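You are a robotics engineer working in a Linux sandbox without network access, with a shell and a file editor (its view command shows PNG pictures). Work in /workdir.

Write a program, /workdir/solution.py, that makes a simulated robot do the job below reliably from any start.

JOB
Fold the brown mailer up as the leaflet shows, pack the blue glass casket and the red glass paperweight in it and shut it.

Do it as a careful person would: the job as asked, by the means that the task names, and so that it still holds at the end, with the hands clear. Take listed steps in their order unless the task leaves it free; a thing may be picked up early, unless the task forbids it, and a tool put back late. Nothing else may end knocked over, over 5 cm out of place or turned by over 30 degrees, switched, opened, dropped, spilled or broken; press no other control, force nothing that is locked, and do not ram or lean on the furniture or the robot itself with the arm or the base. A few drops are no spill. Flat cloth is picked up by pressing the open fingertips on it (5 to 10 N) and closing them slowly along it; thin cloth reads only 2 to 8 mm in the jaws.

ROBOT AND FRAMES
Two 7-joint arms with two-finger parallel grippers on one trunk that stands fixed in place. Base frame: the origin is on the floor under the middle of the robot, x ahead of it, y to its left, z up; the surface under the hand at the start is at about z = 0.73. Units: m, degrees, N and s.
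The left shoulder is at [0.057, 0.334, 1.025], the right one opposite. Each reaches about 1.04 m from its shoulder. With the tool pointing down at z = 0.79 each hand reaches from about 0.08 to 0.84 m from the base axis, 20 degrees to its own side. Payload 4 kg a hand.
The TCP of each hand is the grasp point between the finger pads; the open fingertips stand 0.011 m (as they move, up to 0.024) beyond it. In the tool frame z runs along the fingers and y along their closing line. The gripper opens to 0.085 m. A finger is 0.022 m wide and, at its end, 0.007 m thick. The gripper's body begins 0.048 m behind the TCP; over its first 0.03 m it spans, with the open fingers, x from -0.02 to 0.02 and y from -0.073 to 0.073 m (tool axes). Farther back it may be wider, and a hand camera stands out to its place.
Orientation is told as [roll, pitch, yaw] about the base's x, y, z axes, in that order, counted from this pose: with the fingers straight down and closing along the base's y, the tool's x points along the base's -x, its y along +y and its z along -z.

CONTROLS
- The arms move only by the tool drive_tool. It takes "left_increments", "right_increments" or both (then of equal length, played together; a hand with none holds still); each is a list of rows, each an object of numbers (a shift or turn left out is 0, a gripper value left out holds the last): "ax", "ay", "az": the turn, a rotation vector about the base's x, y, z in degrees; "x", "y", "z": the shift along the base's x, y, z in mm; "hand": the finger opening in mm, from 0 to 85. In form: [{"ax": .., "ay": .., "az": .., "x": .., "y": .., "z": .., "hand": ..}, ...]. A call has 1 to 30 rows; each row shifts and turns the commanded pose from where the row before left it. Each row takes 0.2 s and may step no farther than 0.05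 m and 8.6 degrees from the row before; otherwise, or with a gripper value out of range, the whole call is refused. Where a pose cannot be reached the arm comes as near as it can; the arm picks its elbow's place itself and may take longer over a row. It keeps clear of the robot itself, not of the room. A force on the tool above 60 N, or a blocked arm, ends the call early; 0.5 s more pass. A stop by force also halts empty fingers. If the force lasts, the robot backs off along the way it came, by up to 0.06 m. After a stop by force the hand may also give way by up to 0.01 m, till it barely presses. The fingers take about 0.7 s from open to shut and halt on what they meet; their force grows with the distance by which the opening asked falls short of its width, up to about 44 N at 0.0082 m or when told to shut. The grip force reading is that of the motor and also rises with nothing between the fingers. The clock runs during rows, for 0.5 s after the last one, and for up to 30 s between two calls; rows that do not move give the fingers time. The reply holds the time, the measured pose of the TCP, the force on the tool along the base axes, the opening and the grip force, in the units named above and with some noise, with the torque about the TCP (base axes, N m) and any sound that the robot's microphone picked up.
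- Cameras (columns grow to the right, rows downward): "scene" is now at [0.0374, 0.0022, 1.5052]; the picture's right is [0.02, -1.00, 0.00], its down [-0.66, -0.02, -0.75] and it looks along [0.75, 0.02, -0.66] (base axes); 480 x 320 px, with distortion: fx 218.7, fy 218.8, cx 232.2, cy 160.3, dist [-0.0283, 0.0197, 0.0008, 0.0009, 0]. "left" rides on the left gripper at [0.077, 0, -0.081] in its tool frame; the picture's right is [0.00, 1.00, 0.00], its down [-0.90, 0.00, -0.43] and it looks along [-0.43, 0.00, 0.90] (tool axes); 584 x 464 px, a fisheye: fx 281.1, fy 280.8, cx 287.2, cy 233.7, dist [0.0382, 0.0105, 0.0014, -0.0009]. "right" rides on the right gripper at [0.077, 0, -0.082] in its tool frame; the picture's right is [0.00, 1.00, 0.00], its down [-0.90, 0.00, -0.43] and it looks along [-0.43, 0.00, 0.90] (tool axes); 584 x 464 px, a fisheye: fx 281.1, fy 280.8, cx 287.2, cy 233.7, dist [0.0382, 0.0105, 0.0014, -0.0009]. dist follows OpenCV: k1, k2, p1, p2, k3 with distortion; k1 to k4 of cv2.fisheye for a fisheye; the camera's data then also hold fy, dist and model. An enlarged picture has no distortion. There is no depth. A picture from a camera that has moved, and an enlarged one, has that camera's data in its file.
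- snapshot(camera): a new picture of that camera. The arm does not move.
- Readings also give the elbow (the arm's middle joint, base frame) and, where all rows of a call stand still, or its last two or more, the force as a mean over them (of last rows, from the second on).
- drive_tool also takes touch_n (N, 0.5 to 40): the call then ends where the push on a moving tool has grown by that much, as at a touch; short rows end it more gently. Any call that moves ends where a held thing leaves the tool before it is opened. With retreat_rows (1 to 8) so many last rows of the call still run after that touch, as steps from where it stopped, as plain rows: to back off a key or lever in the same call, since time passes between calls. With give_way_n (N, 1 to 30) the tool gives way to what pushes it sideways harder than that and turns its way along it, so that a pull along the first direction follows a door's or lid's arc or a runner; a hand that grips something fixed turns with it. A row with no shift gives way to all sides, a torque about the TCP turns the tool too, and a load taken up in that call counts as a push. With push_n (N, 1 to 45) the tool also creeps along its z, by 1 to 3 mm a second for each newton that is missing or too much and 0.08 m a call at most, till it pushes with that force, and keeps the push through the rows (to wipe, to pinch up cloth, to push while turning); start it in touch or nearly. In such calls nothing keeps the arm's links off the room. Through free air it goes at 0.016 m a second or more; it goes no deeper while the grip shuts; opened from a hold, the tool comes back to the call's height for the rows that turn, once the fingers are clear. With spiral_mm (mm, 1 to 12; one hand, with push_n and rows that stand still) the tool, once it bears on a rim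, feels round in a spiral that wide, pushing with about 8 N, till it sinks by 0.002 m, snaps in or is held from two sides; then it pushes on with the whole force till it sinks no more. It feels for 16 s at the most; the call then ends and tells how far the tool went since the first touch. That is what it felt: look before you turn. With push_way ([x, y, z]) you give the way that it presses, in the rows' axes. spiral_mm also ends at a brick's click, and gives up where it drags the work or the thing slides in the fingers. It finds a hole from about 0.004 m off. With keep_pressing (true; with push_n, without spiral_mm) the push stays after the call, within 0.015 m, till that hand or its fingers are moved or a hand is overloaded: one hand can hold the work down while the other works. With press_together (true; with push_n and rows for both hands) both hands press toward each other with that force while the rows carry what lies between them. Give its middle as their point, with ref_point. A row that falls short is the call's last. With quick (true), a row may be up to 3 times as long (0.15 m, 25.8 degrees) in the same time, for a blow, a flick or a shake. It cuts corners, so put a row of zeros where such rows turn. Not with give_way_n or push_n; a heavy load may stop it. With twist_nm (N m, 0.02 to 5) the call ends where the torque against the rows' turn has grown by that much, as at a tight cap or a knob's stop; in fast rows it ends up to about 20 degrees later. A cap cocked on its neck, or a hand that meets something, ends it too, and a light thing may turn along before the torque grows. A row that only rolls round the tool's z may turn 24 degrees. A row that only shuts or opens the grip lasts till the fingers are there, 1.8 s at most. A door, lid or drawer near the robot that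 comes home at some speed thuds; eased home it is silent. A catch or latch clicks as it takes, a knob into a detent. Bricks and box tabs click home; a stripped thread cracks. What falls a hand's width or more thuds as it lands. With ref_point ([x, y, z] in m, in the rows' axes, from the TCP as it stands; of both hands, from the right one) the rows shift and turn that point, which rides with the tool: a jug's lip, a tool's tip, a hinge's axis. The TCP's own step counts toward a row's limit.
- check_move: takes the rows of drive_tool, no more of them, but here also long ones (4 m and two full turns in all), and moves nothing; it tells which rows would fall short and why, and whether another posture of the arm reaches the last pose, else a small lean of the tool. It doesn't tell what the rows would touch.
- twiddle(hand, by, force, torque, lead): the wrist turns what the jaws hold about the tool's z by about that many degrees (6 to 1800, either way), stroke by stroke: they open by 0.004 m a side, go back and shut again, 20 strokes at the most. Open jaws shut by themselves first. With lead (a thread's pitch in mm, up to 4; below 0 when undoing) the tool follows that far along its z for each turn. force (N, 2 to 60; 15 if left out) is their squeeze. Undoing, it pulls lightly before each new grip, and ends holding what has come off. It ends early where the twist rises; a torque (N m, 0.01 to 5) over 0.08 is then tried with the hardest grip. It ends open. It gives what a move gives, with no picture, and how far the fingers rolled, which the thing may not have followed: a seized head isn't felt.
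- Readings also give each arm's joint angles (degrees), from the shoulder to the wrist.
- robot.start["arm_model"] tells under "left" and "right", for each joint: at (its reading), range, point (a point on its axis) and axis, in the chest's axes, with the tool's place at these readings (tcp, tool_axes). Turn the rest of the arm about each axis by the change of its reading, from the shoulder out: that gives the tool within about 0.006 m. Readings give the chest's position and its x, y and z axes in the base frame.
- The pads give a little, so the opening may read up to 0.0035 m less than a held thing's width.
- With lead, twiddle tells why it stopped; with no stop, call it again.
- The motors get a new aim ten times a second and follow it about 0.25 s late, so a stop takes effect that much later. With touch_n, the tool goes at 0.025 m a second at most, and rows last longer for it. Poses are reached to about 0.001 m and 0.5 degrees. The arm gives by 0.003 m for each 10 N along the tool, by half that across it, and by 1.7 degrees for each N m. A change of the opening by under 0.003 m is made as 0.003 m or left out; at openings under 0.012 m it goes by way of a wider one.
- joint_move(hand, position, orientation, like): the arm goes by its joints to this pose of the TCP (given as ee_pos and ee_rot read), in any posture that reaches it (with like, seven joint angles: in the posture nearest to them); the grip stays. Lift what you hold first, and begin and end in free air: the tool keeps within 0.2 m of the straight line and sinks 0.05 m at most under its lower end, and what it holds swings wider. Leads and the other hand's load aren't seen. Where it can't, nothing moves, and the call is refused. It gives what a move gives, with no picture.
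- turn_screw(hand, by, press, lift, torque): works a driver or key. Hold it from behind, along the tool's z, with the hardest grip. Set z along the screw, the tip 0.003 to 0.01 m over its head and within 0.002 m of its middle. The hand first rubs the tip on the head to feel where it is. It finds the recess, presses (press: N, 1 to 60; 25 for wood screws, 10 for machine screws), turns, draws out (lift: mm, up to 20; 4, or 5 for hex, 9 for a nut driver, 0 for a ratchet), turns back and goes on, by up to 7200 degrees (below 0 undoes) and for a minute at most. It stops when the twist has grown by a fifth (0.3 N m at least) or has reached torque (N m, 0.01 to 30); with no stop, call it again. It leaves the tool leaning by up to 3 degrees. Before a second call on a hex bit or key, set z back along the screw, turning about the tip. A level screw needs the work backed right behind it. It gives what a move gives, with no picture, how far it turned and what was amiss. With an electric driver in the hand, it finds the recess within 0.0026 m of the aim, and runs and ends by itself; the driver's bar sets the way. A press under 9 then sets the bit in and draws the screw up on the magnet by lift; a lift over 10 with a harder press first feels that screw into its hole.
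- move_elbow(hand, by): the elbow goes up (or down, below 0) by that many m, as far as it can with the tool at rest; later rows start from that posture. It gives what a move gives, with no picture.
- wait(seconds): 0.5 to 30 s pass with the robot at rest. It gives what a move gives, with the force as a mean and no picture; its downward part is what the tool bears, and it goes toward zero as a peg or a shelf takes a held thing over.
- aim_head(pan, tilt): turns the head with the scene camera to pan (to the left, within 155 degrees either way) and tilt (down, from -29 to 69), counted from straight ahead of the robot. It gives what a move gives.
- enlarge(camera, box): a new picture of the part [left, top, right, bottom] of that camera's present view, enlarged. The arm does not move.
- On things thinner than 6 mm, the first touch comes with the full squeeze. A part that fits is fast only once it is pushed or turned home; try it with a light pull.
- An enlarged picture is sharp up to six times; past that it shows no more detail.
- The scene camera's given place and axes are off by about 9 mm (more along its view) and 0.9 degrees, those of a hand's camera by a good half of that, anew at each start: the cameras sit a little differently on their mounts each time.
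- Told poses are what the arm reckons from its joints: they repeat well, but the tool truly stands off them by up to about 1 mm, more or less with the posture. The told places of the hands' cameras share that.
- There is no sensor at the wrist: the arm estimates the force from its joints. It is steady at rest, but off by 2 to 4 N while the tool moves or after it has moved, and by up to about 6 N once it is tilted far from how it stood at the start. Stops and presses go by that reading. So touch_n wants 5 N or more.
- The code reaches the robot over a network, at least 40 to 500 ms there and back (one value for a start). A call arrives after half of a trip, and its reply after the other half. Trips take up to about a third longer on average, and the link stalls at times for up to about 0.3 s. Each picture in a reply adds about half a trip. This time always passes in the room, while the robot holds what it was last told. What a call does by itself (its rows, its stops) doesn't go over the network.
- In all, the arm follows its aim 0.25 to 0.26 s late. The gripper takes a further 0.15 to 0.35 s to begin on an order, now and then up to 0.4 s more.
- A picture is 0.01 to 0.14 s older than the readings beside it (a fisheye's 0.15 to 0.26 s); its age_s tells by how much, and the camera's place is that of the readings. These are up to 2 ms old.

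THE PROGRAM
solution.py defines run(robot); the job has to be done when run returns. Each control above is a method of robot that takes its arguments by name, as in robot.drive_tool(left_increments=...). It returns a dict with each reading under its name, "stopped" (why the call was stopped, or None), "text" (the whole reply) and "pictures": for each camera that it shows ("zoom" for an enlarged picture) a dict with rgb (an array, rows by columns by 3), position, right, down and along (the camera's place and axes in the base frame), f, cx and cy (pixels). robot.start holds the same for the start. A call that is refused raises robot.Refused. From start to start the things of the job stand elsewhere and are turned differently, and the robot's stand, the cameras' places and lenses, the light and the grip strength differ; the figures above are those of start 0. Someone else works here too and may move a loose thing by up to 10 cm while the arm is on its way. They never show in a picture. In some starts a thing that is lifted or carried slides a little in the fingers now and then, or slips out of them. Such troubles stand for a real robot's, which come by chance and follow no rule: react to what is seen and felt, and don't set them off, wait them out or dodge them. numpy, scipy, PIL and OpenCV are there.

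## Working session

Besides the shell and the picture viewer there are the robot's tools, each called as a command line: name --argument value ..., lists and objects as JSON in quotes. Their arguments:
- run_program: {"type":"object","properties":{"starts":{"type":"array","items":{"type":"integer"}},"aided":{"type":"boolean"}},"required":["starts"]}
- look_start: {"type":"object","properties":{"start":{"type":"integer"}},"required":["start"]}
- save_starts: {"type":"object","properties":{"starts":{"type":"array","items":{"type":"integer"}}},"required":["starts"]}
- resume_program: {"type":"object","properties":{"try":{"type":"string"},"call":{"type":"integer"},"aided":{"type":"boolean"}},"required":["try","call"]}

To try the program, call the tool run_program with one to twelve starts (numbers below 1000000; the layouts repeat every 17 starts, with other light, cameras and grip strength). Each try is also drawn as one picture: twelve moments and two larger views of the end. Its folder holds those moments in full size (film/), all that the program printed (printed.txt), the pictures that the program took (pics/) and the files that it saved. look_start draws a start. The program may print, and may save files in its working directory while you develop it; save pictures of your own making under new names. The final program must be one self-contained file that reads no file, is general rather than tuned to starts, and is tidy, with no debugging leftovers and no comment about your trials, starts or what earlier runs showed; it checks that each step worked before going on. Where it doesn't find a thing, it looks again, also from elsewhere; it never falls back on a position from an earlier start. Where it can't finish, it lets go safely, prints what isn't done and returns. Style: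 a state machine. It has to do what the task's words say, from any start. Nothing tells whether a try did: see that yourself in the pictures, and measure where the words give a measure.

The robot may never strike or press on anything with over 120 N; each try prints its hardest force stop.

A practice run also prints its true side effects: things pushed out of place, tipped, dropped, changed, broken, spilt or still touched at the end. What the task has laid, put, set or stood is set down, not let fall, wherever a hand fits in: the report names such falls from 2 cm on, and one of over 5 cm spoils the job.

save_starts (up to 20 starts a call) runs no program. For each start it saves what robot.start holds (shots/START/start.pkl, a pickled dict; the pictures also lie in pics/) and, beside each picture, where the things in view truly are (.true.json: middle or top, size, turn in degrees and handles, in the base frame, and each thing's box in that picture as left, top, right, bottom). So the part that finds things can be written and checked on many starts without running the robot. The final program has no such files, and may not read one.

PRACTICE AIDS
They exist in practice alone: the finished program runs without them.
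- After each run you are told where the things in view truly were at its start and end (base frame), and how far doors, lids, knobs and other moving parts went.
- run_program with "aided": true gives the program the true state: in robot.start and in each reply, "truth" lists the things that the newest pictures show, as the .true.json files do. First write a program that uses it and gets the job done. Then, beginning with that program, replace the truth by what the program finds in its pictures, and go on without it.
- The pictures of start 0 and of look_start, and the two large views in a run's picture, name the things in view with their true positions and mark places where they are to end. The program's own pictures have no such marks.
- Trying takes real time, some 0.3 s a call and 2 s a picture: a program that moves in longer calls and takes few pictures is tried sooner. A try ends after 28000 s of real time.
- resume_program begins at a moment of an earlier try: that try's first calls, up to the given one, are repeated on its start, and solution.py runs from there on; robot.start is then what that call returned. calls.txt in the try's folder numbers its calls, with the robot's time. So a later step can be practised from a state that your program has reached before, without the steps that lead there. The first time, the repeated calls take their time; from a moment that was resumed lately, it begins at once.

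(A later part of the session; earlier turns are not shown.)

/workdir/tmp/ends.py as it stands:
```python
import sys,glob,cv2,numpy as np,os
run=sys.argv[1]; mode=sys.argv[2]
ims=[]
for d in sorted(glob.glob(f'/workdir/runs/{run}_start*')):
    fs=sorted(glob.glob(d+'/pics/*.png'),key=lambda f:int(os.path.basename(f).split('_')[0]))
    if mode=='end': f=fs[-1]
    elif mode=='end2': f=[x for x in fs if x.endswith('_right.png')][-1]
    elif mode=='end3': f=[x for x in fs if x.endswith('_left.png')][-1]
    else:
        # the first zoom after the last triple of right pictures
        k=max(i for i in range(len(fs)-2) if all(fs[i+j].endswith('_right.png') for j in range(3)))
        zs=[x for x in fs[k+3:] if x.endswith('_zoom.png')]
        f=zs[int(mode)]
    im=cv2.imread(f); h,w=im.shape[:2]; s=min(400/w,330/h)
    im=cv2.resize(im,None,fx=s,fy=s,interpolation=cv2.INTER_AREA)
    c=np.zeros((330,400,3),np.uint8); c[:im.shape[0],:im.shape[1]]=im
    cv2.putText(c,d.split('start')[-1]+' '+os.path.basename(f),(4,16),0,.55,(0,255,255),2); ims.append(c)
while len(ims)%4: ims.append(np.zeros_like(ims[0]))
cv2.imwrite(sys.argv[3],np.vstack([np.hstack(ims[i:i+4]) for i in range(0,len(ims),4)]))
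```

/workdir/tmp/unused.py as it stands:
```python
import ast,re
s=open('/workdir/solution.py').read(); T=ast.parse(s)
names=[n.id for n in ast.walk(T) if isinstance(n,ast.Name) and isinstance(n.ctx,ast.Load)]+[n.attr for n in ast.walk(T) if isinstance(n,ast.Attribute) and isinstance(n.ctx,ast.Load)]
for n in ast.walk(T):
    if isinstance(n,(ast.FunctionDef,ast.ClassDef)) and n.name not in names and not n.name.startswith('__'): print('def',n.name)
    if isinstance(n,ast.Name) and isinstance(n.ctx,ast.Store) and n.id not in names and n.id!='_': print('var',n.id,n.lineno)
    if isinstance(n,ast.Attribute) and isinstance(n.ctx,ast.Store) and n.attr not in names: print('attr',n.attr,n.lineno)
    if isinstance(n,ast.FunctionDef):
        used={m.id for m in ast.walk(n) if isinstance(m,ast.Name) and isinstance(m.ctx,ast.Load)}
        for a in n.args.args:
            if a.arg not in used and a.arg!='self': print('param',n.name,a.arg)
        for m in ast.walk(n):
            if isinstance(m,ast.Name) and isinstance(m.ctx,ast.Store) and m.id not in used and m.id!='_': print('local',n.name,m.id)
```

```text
truly, at the start (base frame, m): brown mailer middle [0.399, 0.079, 0.731], turned -58.0 degrees; blue glass casket middle [0.539, -0.22, 0.752], turned -71.0 degrees; brown mailer inside top [0.403, 0.081, 0.733], turned -58.0 degrees; red glass paperweight middle [0.437, -0.245, 0.75], turned -173.0 degrees; order board middle [0.495, -0.231, 0.735], turned -77.0 degrees; brown mailer right inner wall middle [0.505, -0.087, 0.731], turned to 0.0 degrees (shut 90.0, open 0.0); brown mailer back wall middle [0.476, 0.127, 0.731], turned to -0.0 degrees (shut 90.0, open 0.0); brown mailer left back ear middle [0.415, 0.219, 0.731], turned to 0.0 degrees (shut 90.0,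 open 0.0); brown mailer right wall top middle [0.485, -0.056, 0.731], turned to 0.0 degrees (shut 90.0, open 0.0); brown mailer lid middle [0.551, 0.175, 0.731], turned to -0.0 degrees (shut 90.0, open 0.0); brown mailer left outer wall middle [0.333, 0.182, 0.731], turned to -0.0 degrees (shut 90.0, open 0.0); brown mailer right back ear middle [0.533, 0.033, 0.731], turned to 0.0 degrees (shut 90.0, open 0.0); brown mailer left lid wing middle [0.496, 0.261, 0.731], turned to 0.0 degrees (shut 90.0, open 0.0); brown mailer front wall middle [0.323, 0.03, 0.731], turned to 0.0 degrees (shut 90.0, open 0.0); brown mailer left wall top middle [0.313, 0.213, 0.731], turned to -0.0 degrees (shut 90.0, open 0.0); brown mailer right outer wall middle [0.465, -0.025, 0.731], turned to -0.0 degrees (shut 90.0, open 0.0)
truly, at the end (base frame, m): brown mailer middle [0.477, 0.132, 0.731], turned -83.0 degrees; order board middle [0.495, -0.231, 0.735], turned -77.0 degrees; brown mailer left wall top middle [0.466, 0.216, 0.799], turned to 91.4 degrees (shut 90.0, open 0.0); brown mailer left outer wall middle [0.466, 0.219, 0.766], turned to 89.6 degrees (shut 90.0, open 0.0); brown mailer left front ear middle [0.435, 0.212, 0.764], turned to 89.5 degrees (shut 90.0, open 0.0); brown mailer left lid wing middle [0.469, 0.208, 0.772], turned to 89.1 degrees (shut 90.0, open 0.0); brown mailer left inner wall middle [0.467, 0.212, 0.766], turned to 88.0 degrees (shut 90.0, open 0.0); blue glass wheel middle [0.501, -0.716, 0.748], turned 90.0 degrees
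truly, parts that move: brown mailer right inner wall turns from 90 (shut) to 0 (open) degrees: 0 at the start, 0 to 110.3 on the way, 89 at the end; brown mailer back wall turns from 90 (shut) to 0 (open) degrees: -0 at the start, -0 to 153.3 on the way, 91.1 at the end; brown mailer left back ear turns from 90 (shut) to 0 (open) degrees: 0 at the start, -46.4 to 146.1 on the way, 89.5 at the end; brown mailer right wall top turns from 90 (shut) to 0 (open) degrees: 0 at the start, -0.9 to 97.9 on the way, 90.8 at the end; brown mailer lid turns from 90 (shut) to 0 (open) degrees: -0 at the start, -3.1 to 91.3 on the way, 91.3 at the end; brown mailer left outer wall turns from 90 (shut) to 0 (open) degrees: -0 at the start, -0 to 90.4 on the way, 89.6 at the end; brown mailer right back ear turns from 90 (shut) to 0 (open) degrees: 0 at the start, -46.4 to 143.5 on the way, 89.5 at the end; brown mailer left lid wing turns from 90 (shut) to 0 (open) degrees: 0 at the start, -9.7 to 151.1 on the way, 89.1 at the end
The mailer is folded, packed and shut.

start 151: the program ran to its end; ended at 1563 s after 684 calls; force stops 0; side effects: none; picture: runs/077_start151/film.png
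truly, at the start (base frame, m): brown mailer middle [0.583, 0.133, 0.732], turned -115.0 degrees; blue glass casket middle [0.677, -0.206, 0.752], turned -84.0 degrees; brown mailer inside top [0.587, 0.132, 0.733], turned -115.0 degrees; red glass paperweight middle [0.572, -0.206, 0.75], turned 174.0 degrees; brown mailer left front ear middle [0.548, 0.27, 0.732], turned to -0.0 degrees (shut 90.0, open 0.0); brown mailer front wall middle [0.501, 0.171, 0.732], turned to -0.0 degrees (shut 90.0, open 0.0); brown mailer left outer wall middle [0.634, 0.245, 0.732], turned to -0.0 degrees (shut 90.0, open 0.0); brown mailer left wall top middle [0.65, 0.278, 0.732], turned to -0.0 degrees (shut 90.0, open 0.0); order board middle [0.632, -0.206, 0.735], turned -90.0 degrees; brown mailer right front ear middle [0.456, 0.07, 0.732], turned to -0.0 degrees (shut 90.0, open 0.0); brown mailer left inner wall middle [0.665, 0.312, 0.732], turned to -0.0 degrees (shut 90.0, open 0.0); brown mailer right outer wall middle [0.532, 0.022, 0.732], turned to -0.0 degrees (shut 90.0, open 0.0); brown mailer left back ear middle [0.71, 0.196, 0.732], turned to -0.0 degrees (shut 90.0, open 0.0); brown mailer right inner wall middle [0.501, -0.045, 0.732], turned to 0.0 degrees (shut 90.0, open 0.0); brown mailer back wall middle [0.666, 0.095, 0.732], turned to -0.0 degrees (shut 90.0, open 0.0); brown mailer right wall top middle [0.517, -0.012, 0.732], turned to 0.0 degrees (shut 90.0, open 0.0)
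truly, at the end (base frame, m): brown mailer middle [0.476, 0.133, 0.731], turned -82.0 degrees; brown mailer left wall top middle [0.464, 0.217, 0.799], turned to 90.5 degrees (shut 90.0, open 0.0); brown mailer left outer wall middle [0.464, 0.221, 0.766], turned to 89.6 degrees (shut 90.0, open 0.0); blue glass wheel middle [0.601, -0.616, 0.748], turned 90.0 degrees; brown mailer left front ear middle [0.433, 0.213, 0.764], turned to 89.5 degrees (shut 90.0, open 0.0); brown mailer left lid wing middle [0.467, 0.21, 0.772], turned to 89.1 degrees (shut 90.0, open 0.0); brown mailer left inner wall middle [0.465, 0.214, 0.766], turned to 88.9 degrees (shut 90.0, open 0.0); order board middle [0.632, -0.206, 0.735], turned -90.0 degrees
truly, parts that move: brown mailer left front ear turns from 90 (shut) to 0 (open) degrees: -0 at the start, -30.8 to 148.3 on the way, 89.5 at the end; brown mailer front wall turns from 90 (shut) to 0 (open) degrees: -0 at the start, -0 to 149.4 on the way, 89.3 at the end; brown mailer left outer wall turns from 90 (shut) to 0 (open) degrees: -0 at the start, -0 to 90.4 on the way, 89.6 at the end; brown mailer left wall top turns from 90 (shut) to 0 (open) degrees: -0 at the start, -0.1 to 98.9 on the way, 90.5 at the end; brown mailer right front ear turns from 90 (shut) to 0 (open) degrees: -0 at the start, -30.8 to 148.7 on the way, 89.5 at the end; brown mailer left inner wall turns from 90 (shut) to 0 (open) degrees: -0 at the start, -0.1 to 110.1 on the way, 88.9 at the end; brown mailer right outer wall turns from 90 (shut) to 0 (open) degrees: -0 at the start, -0.5 to 91.4 on the way, 89.6 at the end; brown mailer left back ear turns from 90 (shut) to 0 (open) degrees: -0 at the start, -38.3 to 146.8 on the way, 89.5 at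 the end
The mailer is folded, packed and shut.

start 152: the program ran to its end; ended at 1645 s after 712 calls; force stops 0; side effects: none; picture: runs/077_start152/film.png
truly, at the start (base frame, m): brown mailer middle [0.631, 0.063, 0.731], turned 38.0 degrees; blue glass casket middle [0.618, -0.272, 0.752], turned -128.0 degrees; brown mailer inside top [0.628, 0.067, 0.733], turned 38.0 degrees; red glass paperweight middle [0.543, -0.198, 0.75], turned 130.0 degrees; brown mailer lid middle [0.522, 0.206, 0.731], turned to -0.0 degrees (shut 90.0, open 0.0); brown mailer tuck flap middle [0.47, 0.273, 0.731], turned to -0.0 degrees (shut 90.0, open 0.0); brown mailer left lid wing middle [0.441, 0.143, 0.731], turned to 0.0 degrees (shut 90.0, open 0.0); brown mailer back wall middle [0.576, 0.135, 0.731], turned to -0.0 degrees (shut 90.0, open 0.0); brown mailer right lid wing middle [0.603, 0.268, 0.731], turned to 0.0 degrees (shut 90.0, open 0.0); brown mailer left back ear middle [0.489, 0.067, 0.731], turned to 0.0 degrees (shut 90.0, open 0.0); brown mailer right back ear middle [0.664, 0.201, 0.731], turned to 0.0 degrees (shut 90.0, open 0.0); brown mailer left outer wall middle [0.534, -0.011, 0.731], turned to -0.0 degrees (shut 90.0, open 0.0); order board middle [0.586, -0.24, 0.735], turned -134.0 degrees; brown mailer right outer wall middle [0.728, 0.138, 0.731], turned to -0.0 degrees (shut 90.0, open 0.0); brown mailer left wall top middle [0.504, -0.034, 0.731], turned to 0.0 degrees (shut 90.0, open 0.0); brown mailer right wall top middle [0.758, 0.161, 0.731], turned to 0.0 degrees (shut 90.0, open 0.0)
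truly, at the end (base frame, m): brown mailer middle [0.492, 0.128, 0.731], turned -83.0 degrees; order board middle [0.586, -0.24, 0.735], turned -134.0 degrees; brown mailer left wall top middle [0.481, 0.213, 0.799], turned to 91.2 degrees (shut 90.0, open 0.0); brown mailer left outer wall middle [0.481, 0.216, 0.766], turned to 89.6 degrees (shut 90.0, open 0.0); brown mailer left front ear middle [0.45, 0.208, 0.764], turned to 89.5 degrees (shut 90.0, open 0.0); brown mailer left inner wall middle [0.482, 0.209, 0.766], turned to 88.2 degrees (shut 90.0, open 0.0); brown mailer left lid wing middle [0.484, 0.205, 0.772], turned to 89.1 degrees (shut 90.0, open 0.0)
truly, parts that move: brown mailer lid turns from 90 (shut) to 0 (open) degrees: -0 at the start, -2.7 to 91.4 on the way, 91.3 at the end; brown mailer tuck flap turns from 90 (shut) to 0 (open) degrees: -0 at the start, -0.7 to 120.5 on the way, 88.3 at the end; brown mailer left lid wing turns from 90 (shut) to 0 (open) degrees: 0 at the start, -9.9 to 151.7 on the way, 89.1 at the end; brown mailer back wall turns from 90 (shut) to 0 (open) degrees: -0 at the start, -0 to 152.6 on the way, 91 at the end; brown mailer right lid wing turns from 90 (shut) to 0 (open) degrees: 0 at the start, 0 to 148.7 on the way, 88.2 at the end; brown mailer left back ear turns from 90 (shut) to 0 (open) degrees: 0 at the start, -43.8 to 147.8 on the way, 89.5 at the end; brown mailer right back ear turns from 90 (shut) to 0 (open) degrees: 0 at the start, -43.8 to 146.2 on the way, 89.5 at the end; brown mailer left outer wall turns from 90 (shut) to 0 (open) degrees: -0 at the start, -0 to 90.4 on the way, 89.6 at the end
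lay the blank square: the blank does not yet lie square
lay the blank square: the blank does not yet lie square
The mailer is folded, packed and shut.

start 153: the program ran to its end; ended at 1342 s after 697 calls; force stops 0; side effects: none; picture: runs/077_start153/film.png
truly, at the start (base frame, m): brown mailer middle [0.591, 0.221, 0.731], turned -39.0 degrees; blue glass casket middle [0.654, -0.046, 0.752], turned -48.0 degrees; brown mailer inside top [0.593, 0.224, 0.733], turned -39.0 degrees; red glass paperweight middle [0.569, -0.108, 0.75], turned -150.0 degrees; brown mailer left outer wall middle [0.496, 0.298, 0.731], turned to -0.0 degrees (shut 90.0, open 0.0); brown mailer left front ear middle [0.449, 0.221, 0.731], turned to -0.0 degrees (shut 90.0, open 0.0); brown mailer left wall top middle [0.467, 0.322, 0.731], turned to 0.0 degrees (shut 90.0, open 0.0); brown mailer left inner wall middle [0.438, 0.345, 0.731], turned to 0.0 degrees (shut 90.0, open 0.0); order board middle [0.617, -0.073, 0.735], turned -54.0 degrees; brown mailer left back ear middle [0.562, 0.36, 0.731], turned to 0.0 degrees (shut 90.0, open 0.0); brown mailer front wall middle [0.534, 0.151, 0.731], turned to 0.0 degrees (shut 90.0, open 0.0); brown mailer back wall middle [0.648, 0.291, 0.731], turned to -0.0 degrees (shut 90.0, open 0.0); brown mailer left lid wing middle [0.625, 0.425, 0.731], turned to 0.0 degrees (shut 90.0, open 0.0); brown mailer right front ear middle [0.62, 0.082, 0.731], turned to -0.0 degrees (shut 90.0, open 0.0); brown mailer right outer wall middle [0.686, 0.144, 0.731], turned to -0.0 degrees (shut 90.0, open 0.0); brown mailer lid middle [0.704, 0.36, 0.731], turned to -0.0 degrees (shut 90.0, open 0.0)
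truly, at the end (base frame, m): brown mailer middle [0.478, 0.175, 0.731], turned -83.0 degrees; brown mailer inside top [0.482, 0.175, 0.733], turned -83.0 degrees; brown mailer left wall top middle [0.468, 0.26, 0.799], turned to 90.9 degrees (shut 90.0, open 0.0); blue glass wheel middle [0.601, -0.516, 0.748], turned 90.0 degrees; brown mailer left outer wall middle [0.468, 0.263, 0.766], turned to 89.6 degrees (shut 90.0, open 0.0); brown mailer left front ear middle [0.437, 0.256, 0.764], turned to 89.5 degrees (shut 90.0, open 0.0); brown mailer left lid wing middle [0.471, 0.252, 0.772], turned to 89.1 degrees (shut 90.0, open 0.0); brown mailer left inner wall middle [0.469, 0.256, 0.766], turned to 88.5 degrees (shut 90.0, open 0.0); kaleidoscope barrel middle [0.599, -0.652, 0.795], turned -82.0 degrees; brown mailer lid middle [0.479, 0.175, 0.797], turned to 91.3 degrees (shut 90.0, open 0.0); wheel board middle [0.673, -0.58, 0.741], turned -90.0 degrees; brown mailer front wall middle [0.422, 0.168, 0.765], turned to 89.3 degrees (shut 90.0, open 0.0); brown mailer tuck flap middle [0.425, 0.169, 0.764], turned to 88.3 degrees (shut 90.0, open 0.0); brown mailer back wall middle [0.534, 0.181, 0.766], turned to 91.1 degrees (shut 90.0, open 0.0)
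truly, parts that move: brown mailer left outer wall turns from 90 (shut) to 0 (open) degrees: -0 at the start, -0 to 90.4 on the way, 89.6 at the end; brown mailer left front ear turns from 90 (shut) to 0 (open) degrees: -0 at the start, -32.1 to 146.9 on the way, 89.5 at the end; brown mailer left wall top turns from 90 (shut) to 0 (open) degrees: 0 at the start, -0.4 to 98.2 on the way, 90.9 at the end; brown mailer left inner wall turns from 90 (shut) to 0 (open) degrees: 0 at the start, -0.1 to 107 on the way, 88.5 at the end; brown mailer left back ear turns from 90 (shut) to 0 (open) degrees: 0 at the start, -38.1 to 146.7 on the way, 89.5 at the end; brown mailer front wall turns from 90 (shut) to 0 (open) degrees: 0 at the start, 0 to 149.7 on the way, 89.3 at the end; brown mailer back wall turns from 90 (shut) to 0 (open) degrees: -0 at the start, -0 to 151.1 on the way, 91.1 at the end; brown mailer left lid wing turns from 90 (shut) to 0 (open) degrees: 0 at the start, -9.8 to 151 on the way, 89.1 at the end
lay the blank square: the blank does not yet lie square
The mailer is folded, packed and shut.

start 154: the program ran to its end; ended at 1343 s after 681 calls; force stops 0; side effects: none; picture: runs/077_start154/film.png
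truly, at the start (base frame, m): brown mailer middle [0.595, 0.281, 0.731], turned -95.0 degrees; blue glass casket middle [0.717, -0.137, 0.752], turned 73.0 degrees; brown mailer inside top [0.599, 0.281, 0.733], turned -95.0 degrees; red glass paperweight middle [0.813, -0.178, 0.75], turned -29.0 degrees; brown mailer front wall middle [0.505, 0.29, 0.731], turned to 0.0 degrees (shut 90.0, open 0.0); brown mailer left front ear middle [0.517, 0.399, 0.731], turned to -0.0 degrees (shut 90.0, open 0.0); brown mailer right front ear middle [0.496, 0.18, 0.731], turned to -0.0 degrees (shut 90.0, open 0.0); brown mailer left outer wall middle [0.607, 0.403, 0.731], turned to -0.0 degrees (shut 90.0, open 0.0); brown mailer right outer wall middle [0.584, 0.159, 0.731], turned to -0.0 degrees (shut 90.0, open 0.0); brown mailer left wall top middle [0.61, 0.441, 0.731], turned to 0.0 degrees (shut 90.0, open 0.0); brown mailer right wall top middle [0.58, 0.122, 0.731], turned to 0.0 degrees (shut 90.0, open 0.0); kaleidoscope barrel middle [0.699, -0.702, 0.795], turned -82.0 degrees; brown mailer back wall middle [0.685, 0.273, 0.731], turned to -0.0 degrees (shut 90.0, open 0.0); brown mailer left inner wall middle [0.614, 0.477, 0.731], turned to 0.0 degrees (shut 90.0, open 0.0); brown mailer right inner wall middle [0.577, 0.086, 0.731], turned to 0.0 degrees (shut 90.0, open 0.0); brown mailer left back ear middle [0.694, 0.383, 0.731], turned to 0.0 degrees (shut 90.0, open 0.0)
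truly, at the end (base frame, m): brown mailer middle [0.539, 0.135, 0.731], turned -86.0 degrees; brown mailer inside top [0.543, 0.135, 0.733], turned -86.0 degrees; brown mailer left wall top middle [0.534, 0.22, 0.799], turned to 91.2 degrees (shut 90.0, open 0.0); brown mailer left front ear middle [0.502, 0.218, 0.764], turned to 89.5 degrees (shut 90.0, open 0.0); brown mailer left outer wall middle [0.534, 0.223, 0.766], turned to 89.6 degrees (shut 90.0, open 0.0); brown mailer left inner wall middle [0.534, 0.216, 0.766], turned to 88.2 degrees (shut 90.0, open 0.0); brown mailer left lid wing middle [0.536, 0.212, 0.772], turned to 89.1 degrees (shut 90.0, open 0.0); blue glass wheel middle [0.701, -0.566, 0.748], turned 90.0 degrees
truly, parts that move: brown mailer front wall turns from 90 (shut) to 0 (open) degrees: 0 at the start, -0.3 to 149.1 on the way, 89.2 at the end; brown mailer left front ear turns from 90 (shut) to 0 (open) degrees: -0 at the start, -29.7 to 148.1 on the way, 89.5 at the end; brown mailer right front ear turns from 90 (shut) to 0 (open) degrees: -0 at the start, -29.7 to 149 on the way, 89.5 at the end; brown mailer left outer wall turns from 90 (shut) to 0 (open) degrees: -0 at the start, -0 to 90.4 on the way, 89.6 at the end; brown mailer right outer wall turns from 90 (shut) to 0 (open) degrees: -0 at the start, -0.1 to 91.2 on the way, 89.6 at the end; brown mailer left wall top turns from 90 (shut) to 0 (open) degrees: 0 at the start, -0.3 to 98.1 on the way, 91.2 at the end; brown mailer right wall top turns from 90 (shut) to 0 (open) degrees: 0 at the start, -1 to 93.9 on the way, 90.8 at the end; brown mailer back wall turns from 90 (shut) to 0 (open) degrees: -0 at the start, -0 to 150.2 on the way, 91.1 at the end
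The mailer is folded, packed and shut.

start 155: the program ran to its end; ended at 1633 s after 706 calls; force stops 0; side effects: none; picture: runs/077_start155/film.png
truly, at the start (base frame, m): brown mailer middle [0.585, 0.074, 0.731], turned -53.0 degrees; blue glass casket middle [0.665, -0.268, 0.752], turned 1.0 degrees; brown mailer inside top [0.588, 0.077, 0.733], turned -53.0 degrees; red glass paperweight middle [0.656, -0.372, 0.75], turned -101.0 degrees; brown mailer left outer wall middle [0.511, 0.172, 0.731], turned to -0.0 degrees (shut 90.0, open 0.0); brown mailer left wall top middle [0.488, 0.202, 0.731], turned to 0.0 degrees (shut 90.0, open 0.0); brown mailer left front ear middle [0.447, 0.108, 0.731], turned to -0.0 degrees (shut 90.0, open 0.0); brown mailer left back ear middle [0.589, 0.216, 0.731], turned to 0.0 degrees (shut 90.0, open 0.0); brown mailer left inner wall middle [0.466, 0.231, 0.731], turned to 0.0 degrees (shut 90.0, open 0.0); brown mailer front wall middle [0.513, 0.02, 0.731], turned to 0.0 degrees (shut 90.0, open 0.0); brown mailer back wall middle [0.657, 0.129, 0.731], turned to -0.0 degrees (shut 90.0, open 0.0); kaleidoscope barrel middle [0.599, -0.852, 0.795], turned -82.0 degrees; blue glass wheel middle [0.601, -0.716, 0.748], turned 90.0 degrees; brown mailer left lid wing middle [0.666, 0.264, 0.731], turned to 0.0 degrees (shut 90.0, open 0.0); brown mailer lid middle [0.728, 0.183, 0.731], turned to -0.0 degrees (shut 90.0, open 0.0); brown mailer right outer wall middle [0.659, -0.023, 0.731], turned to -0.0 degrees (shut 90.0, open 0.0)
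truly, at the end (base frame, m): brown mailer middle [0.476, 0.134, 0.731], turned -83.0 degrees; brown mailer left wall top middle [0.465, 0.219, 0.8], turned to 90.3 degrees (shut 90.0, open 0.0); order board middle [0.661, -0.312, 0.735], turned -5.0 degrees; brown mailer left outer wall middle [0.465, 0.222, 0.766], turned to 89.6 degrees (shut 90.0, open 0.0); brown mailer left front ear middle [0.433, 0.214, 0.764], turned to 89.5 degrees (shut 90.0, open 0.0); brown mailer left lid wing middle [0.467, 0.211, 0.772], turned to 89.1 degrees (shut 90.0, open 0.0); brown mailer left inner wall middle [0.465, 0.215, 0.766], turned to 89.1 degrees (shut 90.0, open 0.0)
truly, parts that move: brown mailer left outer wall turns from 90 (shut) to 0 (open) degrees: -0 at the start, -0 to 90.4 on the way, 89.6 at the end; brown mailer left wall top turns from 90 (shut) to 0 (open) degrees: 0 at the start, -0.2 to 98.2 on the way, 90.3 at the end; brown mailer left front ear turns from 90 (shut) to 0 (open) degrees: -0 at the start, -32 to 148.2 on the way, 89.5 at the end; brown mailer left back ear turns from 90 (shut) to 0 (open) degrees: 0 at the start, -39.5 to 145.5 on the way, 89.5 at the end; brown mailer left inner wall turns from 90 (shut) to 0 (open) degrees: 0 at the start, -0.1 to 107.2 on the way, 89.1 at the end; brown mailer front wall turns from 90 (shut) to 0 (open) degrees: 0 at the start, 0 to 149.7 on the way, 89.4 at the end; brown mailer back wall turns from 90 (shut) to 0 (open) degrees: -0 at the start, -0 to 151.5 on the way, 91 at the end; brown mailer left lid wing turns from 90 (shut) to 0 (open) degrees: 0 at the start, -9.2 to 150.9 on the way, 89.1 at the end
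lay the blank square: the blank does not yet lie square
The mailer is folded, packed and shut.

start 156: the program ran to its end; ended at 1339 s after 680 calls; force stops 0; side effects: none; picture: runs/077_start156/film.png
truly, at the start (base frame, m): brown mailer middle [0.572, 0.324, 0.731], turned -46.0 degrees; blue glass casket middle [0.517, -0.082, 0.752], turned 109.0 degrees; brown mailer inside top [0.575, 0.327, 0.733], turned -46.0 degrees; red glass paperweight middle [0.62, -0.06, 0.75], turned 7.0 degrees; order board middle [0.561, -0.073, 0.735], turned 103.0 degrees; brown mailer left front ear middle [0.431, 0.342, 0.731], turned to -0.0 degrees (shut 90.0, open 0.0); brown mailer front wall middle [0.506, 0.262, 0.731], turned to 0.0 degrees (shut 90.0, open 0.0); brown mailer left outer wall middle [0.487, 0.413, 0.731], turned to -0.0 degrees (shut 90.0, open 0.0); brown mailer left wall top middle [0.461, 0.44, 0.731], turned to 0.0 degrees (shut 90.0, open 0.0); brown mailer left inner wall middle [0.436, 0.467, 0.731], turned to 0.0 degrees (shut 90.0, open 0.0); brown mailer right front ear middle [0.583, 0.183, 0.731], turned to -0.0 degrees (shut 90.0, open 0.0); brown mailer left back ear middle [0.56, 0.466, 0.731], turned to 0.0 degrees (shut 90.0, open 0.0); brown mailer back wall middle [0.637, 0.387, 0.731], turned to -0.0 degrees (shut 90.0, open 0.0); brown mailer right outer wall middle [0.656, 0.236, 0.731], turned to -0.0 degrees (shut 90.0, open 0.0); brown mailer right wall top middle [0.682, 0.209, 0.731], turned to 0.0 degrees (shut 90.0, open 0.0); brown mailer right back ear middle [0.712, 0.306, 0.731], turned to 0.0 degrees (shut 90.0, open 0.0)
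truly, at the end (base frame, m): brown mailer middle [0.475, 0.178, 0.731], turned -83.0 degrees; brown mailer inside top [0.478, 0.179, 0.733], turned -83.0 degrees; brown mailer left wall top middle [0.464, 0.263, 0.799], turned to 91.8 degrees (shut 90.0, open 0.0); blue glass wheel middle [0.601, -0.516, 0.748], turned 90.0 degrees; brown mailer left outer wall middle [0.463, 0.266, 0.766], turned to 89.6 degrees (shut 90.0, open 0.0); brown mailer left front ear middle [0.432, 0.258, 0.764], turned to 89.5 degrees (shut 90.0, open 0.0); brown mailer left lid wing middle [0.466, 0.255, 0.772], turned to 89.1 degrees (shut 90.0, open 0.0); brown mailer left inner wall middle [0.464, 0.259, 0.766], turned to 87.6 degrees (shut 90.0, open 0.0); kaleidoscope barrel middle [0.599, -0.651, 0.795], turned -82.0 degrees; brown mailer lid middle [0.475, 0.178, 0.797], turned to 91.4 degrees (shut 90.0, open 0.0); wheel board middle [0.673, -0.58, 0.741], turned -90.0 degrees; brown mailer front wall middle [0.418, 0.171, 0.765], turned to 89.4 degrees (shut 90.0, open 0.0); brown mailer tuck flap middle [0.421, 0.171, 0.764], turned to 88.2 degrees (shut 90.0, open 0.0); brown mailer back wall middle [0.53, 0.185, 0.766], turned to 91.0 degrees (shut 90.0, open 0.0)
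truly, parts that move: brown mailer left front ear turns from 90 (shut) to 0 (open) degrees: -0 at the start, -32.5 to 146.7 on the way, 89.5 at the end; brown mailer front wall turns from 90 (shut) to 0 (open) degrees: 0 at the start, 0 to 149.8 on the way, 89.4 at the end; brown mailer left outer wall turns from 90 (shut) to 0 (open) degrees: -0 at the start, -0 to 90.4 on the way, 89.6 at the end; brown mailer left wall top turns from 90 (shut) to 0 (open) degrees: 0 at the start, -0.4 to 98.1 on the way, 91.8 at the end; brown mailer left inner wall turns from 90 (shut) to 0 (open) degrees: 0 at the start, -0.1 to 110.1 on the way, 87.6 at the end; brown mailer right front ear turns from 90 (shut) to 0 (open) degrees: -0 at the start, -32.5 to 146.5 on the way, 89.5 at the end; brown mailer left back ear turns from 90 (shut) to 0 (open) degrees: 0 at the start, -34.7 to 148.7 on the way, 89.5 at the end; brown mailer back wall turns from 90 (shut) to 0 (open) degrees: -0 at the start, -0 to 150.2 on the way, 91 at the end
The mailer is folded, packed and shut.

start 157: the program ran to its end; ended at 1546 s after 640 calls; force stops 0; side effects: none; picture: runs/077_start157/film.png
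truly, at the start (base frame, m): brown mailer middle [0.431, 0.278, 0.731], turned -77.0 degrees; blue glass casket middle [0.533, -0.076, 0.752], turned -72.0 degrees; brown mailer inside top [0.435, 0.279, 0.733], turned -77.0 degrees; red glass paperweight middle [0.43, -0.098, 0.75], turned -174.0 degrees; order board middle [0.489, -0.086, 0.735], turned -78.0 degrees; brown mailer left back ear middle [0.494, 0.405, 0.731], turned to 0.0 degrees (shut 90.0, open 0.0); brown mailer right inner wall middle [0.475, 0.086, 0.731], turned to 0.0 degrees (shut 90.0, open 0.0); brown mailer left outer wall middle [0.404, 0.397, 0.731], turned to -0.0 degrees (shut 90.0, open 0.0); brown mailer left wall top middle [0.396, 0.434, 0.731], turned to 0.0 degrees (shut 90.0, open 0.0); brown mailer left lid wing middle [0.584, 0.417, 0.731], turned to 0.0 degrees (shut 90.0, open 0.0); brown mailer back wall middle [0.52, 0.298, 0.731], turned to -0.0 degrees (shut 90.0, open 0.0); brown mailer left inner wall middle [0.388, 0.47, 0.731], turned to 0.0 degrees (shut 90.0, open 0.0); brown mailer right wall top middle [0.467, 0.122, 0.731], turned to 0.0 degrees (shut 90.0, open 0.0); brown mailer lid middle [0.606, 0.318, 0.731], turned to -0.0 degrees (shut 90.0, open 0.0); brown mailer left front ear middle [0.32, 0.365, 0.731], turned to -0.0 degrees (shut 90.0, open 0.0); brown mailer right outer wall middle [0.459, 0.158, 0.731], turned to -0.0 degrees (shut 90.0, open 0.0)
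truly, at the end (base frame, m): brown mailer middle [0.474, 0.194, 0.731], turned -83.0 degrees; brown mailer inside top [0.478, 0.195, 0.733], turned -83.0 degrees; brown mailer left wall top middle [0.464, 0.279, 0.799], turned to 91.6 degrees (shut 90.0, open 0.0); blue glass wheel middle [0.551, -0.566, 0.748], turned 90.0 degrees; brown mailer left outer wall middle [0.464, 0.282, 0.766], turned to 89.6 degrees (shut 90.0, open 0.0); brown mailer left front ear middle [0.433, 0.275, 0.764], turned to 89.5 degrees (shut 90.0, open 0.0); brown mailer left lid wing middle [0.467, 0.271, 0.772], turned to 89.1 degrees (shut 90.0, open 0.0); brown mailer left inner wall middle [0.465, 0.275, 0.766], turned to 87.8 degrees (shut 90.0, open 0.0); kaleidoscope barrel middle [0.549, -0.701, 0.795], turned -82.0 degrees; brown mailer lid middle [0.475, 0.194, 0.797], turned to 91.3 degrees (shut 90.0, open 0.0); brown mailer front wall middle [0.418, 0.187, 0.765], turned to 89.3 degrees (shut 90.0, open 0.0); brown mailer tuck flap middle [0.421, 0.188, 0.764], turned to 88.4 degrees (shut 90.0, open 0.0); order board middle [0.489, -0.086, 0.735], turned -78.0 degrees; wheel board middle [0.623, -0.63, 0.741], turned -90.0 degrees; brown mailer back wall middle [0.53, 0.201, 0.766], turned to 91.1 degrees (shut 90.0, open 0.0); red glass wheel middle [0.695, -0.566, 0.748], turned 170.0 degrees
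truly, parts that move: brown mailer left back ear turns from 90 (shut) to 0 (open) degrees: 0 at the start, -40 to 146.1 on the way, 89.5 at the end; brown mailer right inner wall turns from 90 (shut) to 0 (open) degrees: 0 at the start, 0 to 110.8 on the way, 88 at the end; brown mailer left outer wall turns from 90 (shut) to 0 (open) degrees: -0 at the start, -0 to 90.4 on the way, 89.6 at the end; brown mailer left wall top turns from 90 (shut) to 0 (open) degrees: 0 at the start, -0.3 to 98.2 on the way, 91.6 at the end; brown mailer left lid wing turns from 90 (shut) to 0 (open) degrees: 0 at the start, -9.5 to 150.5 on the way, 89.1 at the end; brown mailer back wall turns from 90 (shut) to 0 (open) degrees: -0 at the start, -0 to 151.6 on the way, 91.1 at the end; brown mailer left inner wall turns from 90 (shut) to 0 (open) degrees: 0 at the start, 0 to 110.2 on the way, 87.8 at the end; brown mailer right wall top turns from 90 (shut) to 0 (open) degrees: 0 at the start, -1 to 99.2 on the way, 92.2 at the end
The mailer is folded, packed and shut.

start 158: the program ran to its end; ended at 1293 s after 644 calls; force stops 0; side effects: none; picture: runs/077_start158/film.png
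truly, at the start (base frame, m): brown mailer middle [0.465, 0.213, 0.731], turned -93.0 degrees; blue glass casket middle [0.581, -0.246, 0.752], turned -134.0 degrees; brown mailer inside top [0.469, 0.213, 0.733], turned -93.0 degrees; red glass paperweight middle [0.513, -0.166, 0.75], turned 124.0 degrees; order board middle [0.552, -0.212, 0.735], turned -140.0 degrees; brown mailer left outer wall middle [0.473, 0.335, 0.731], turned to -0.0 degrees (shut 90.0, open 0.0); brown mailer left wall top middle [0.475, 0.373, 0.731], turned to 0.0 degrees (shut 90.0, open 0.0); brown mailer left back ear middle [0.561, 0.318, 0.731], turned to 0.0 degrees (shut 90.0, open 0.0); brown mailer left inner wall middle [0.477, 0.409, 0.731], turned to 0.0 degrees (shut 90.0, open 0.0); brown mailer left front ear middle [0.383, 0.328, 0.731], turned to -0.0 degrees (shut 90.0, open 0.0); brown mailer back wall middle [0.556, 0.208, 0.731], turned to -0.0 degrees (shut 90.0, open 0.0); brown mailer front wall middle [0.375, 0.218, 0.731], turned to 0.0 degrees (shut 90.0, open 0.0); brown mailer left lid wing middle [0.65, 0.304, 0.731], turned to 0.0 degrees (shut 90.0, open 0.0); brown mailer lid middle [0.645, 0.202, 0.731], turned to -0.0 degrees (shut 90.0, open 0.0); brown mailer right inner wall middle [0.454, 0.017, 0.731], turned to 0.0 degrees (shut 90.0, open 0.0); brown mailer right back ear middle [0.548, 0.098, 0.731], turned to 0.0 degrees (shut 90.0, open 0.0)
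truly, at the end (base frame, m): brown mailer middle [0.477, 0.134, 0.731], turned -83.0 degrees; blue glass wheel middle [0.501, -0.616, 0.748], turned 90.0 degrees; order board middle [0.552, -0.212, 0.735], turned -140.0 degrees; brown mailer left wall top middle [0.467, 0.219, 0.799], turned to 91.6 degrees (shut 90.0, open 0.0); brown mailer left outer wall middle [0.466, 0.222, 0.766], turned to 89.6 degrees (shut 90.0, open 0.0); brown mailer left front ear middle [0.435, 0.215, 0.764], turned to 89.5 degrees (shut 90.0, open 0.0); brown mailer left lid wing middle [0.469, 0.211, 0.772], turned to 89.1 degrees (shut 90.0, open 0.0); brown mailer left inner wall middle [0.467, 0.215, 0.766], turned to 87.8 degrees (shut 90.0, open 0.0); kaleidoscope barrel middle [0.499, -0.752, 0.795], turned -82.0 degrees; red glass wheel middle [0.645, -0.616, 0.748], turned 170.0 degrees; wheel board middle [0.573, -0.68, 0.741], turned -90.0 degrees
truly, parts that move: brown mailer left outer wall turns from 90 (shut) to 0 (open) degrees: -0 at the start, -0 to 90.4 on the way, 89.6 at the end; brown mailer left wall top turns from 90 (shut) to 0 (open) degrees: 0 at the start, -0.4 to 99.2 on the way, 91.6 at the end; brown mailer left back ear turns from 90 (shut) to 0 (open) degrees: 0 at the start, -42.2 to 146.1 on the way, 89.5 at the end; brown mailer left inner wall turns from 90 (shut) to 0 (open) degrees: 0 at the start, 0 to 100 on the way, 87.8 at the end; brown mailer left front ear turns from 90 (shut) to 0 (open) degrees: -0 at the start, -34.4 to 145.8 on the way, 89.5 at the end; brown mailer back wall turns from 90 (shut) to 0 (open) degrees: -0 at the start, -0 to 152.2 on the way, 91 at the end; brown mailer front wall turns from 90 (shut) to 0 (open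) degrees: 0 at the start, 0 to 150.3 on the way, 89.3 at the end; brown mailer left lid wing turns from 90 (shut) to 0 (open) degrees: 0 at the start, -9.8 to 151.8 on the way, 89.1 at the end
The mailer is folded, packed and shut.
```

```bash
cd /workdir; cmp solution.py tmp/final_076.py && echo same; python3 tmp/ends.py 077 end tmp/e1.png; python3 tmp/ends.py 077 1 tmp/e2.png; python3 tmp/unused.py; awk 'length>120' solution.py | wc -l; grep -nE "open\(|pickle|truth|imwrite|np\.save|np\.load|start [0-9]+|TODO|debug" solution.py
```

```text
same
def run
0
```

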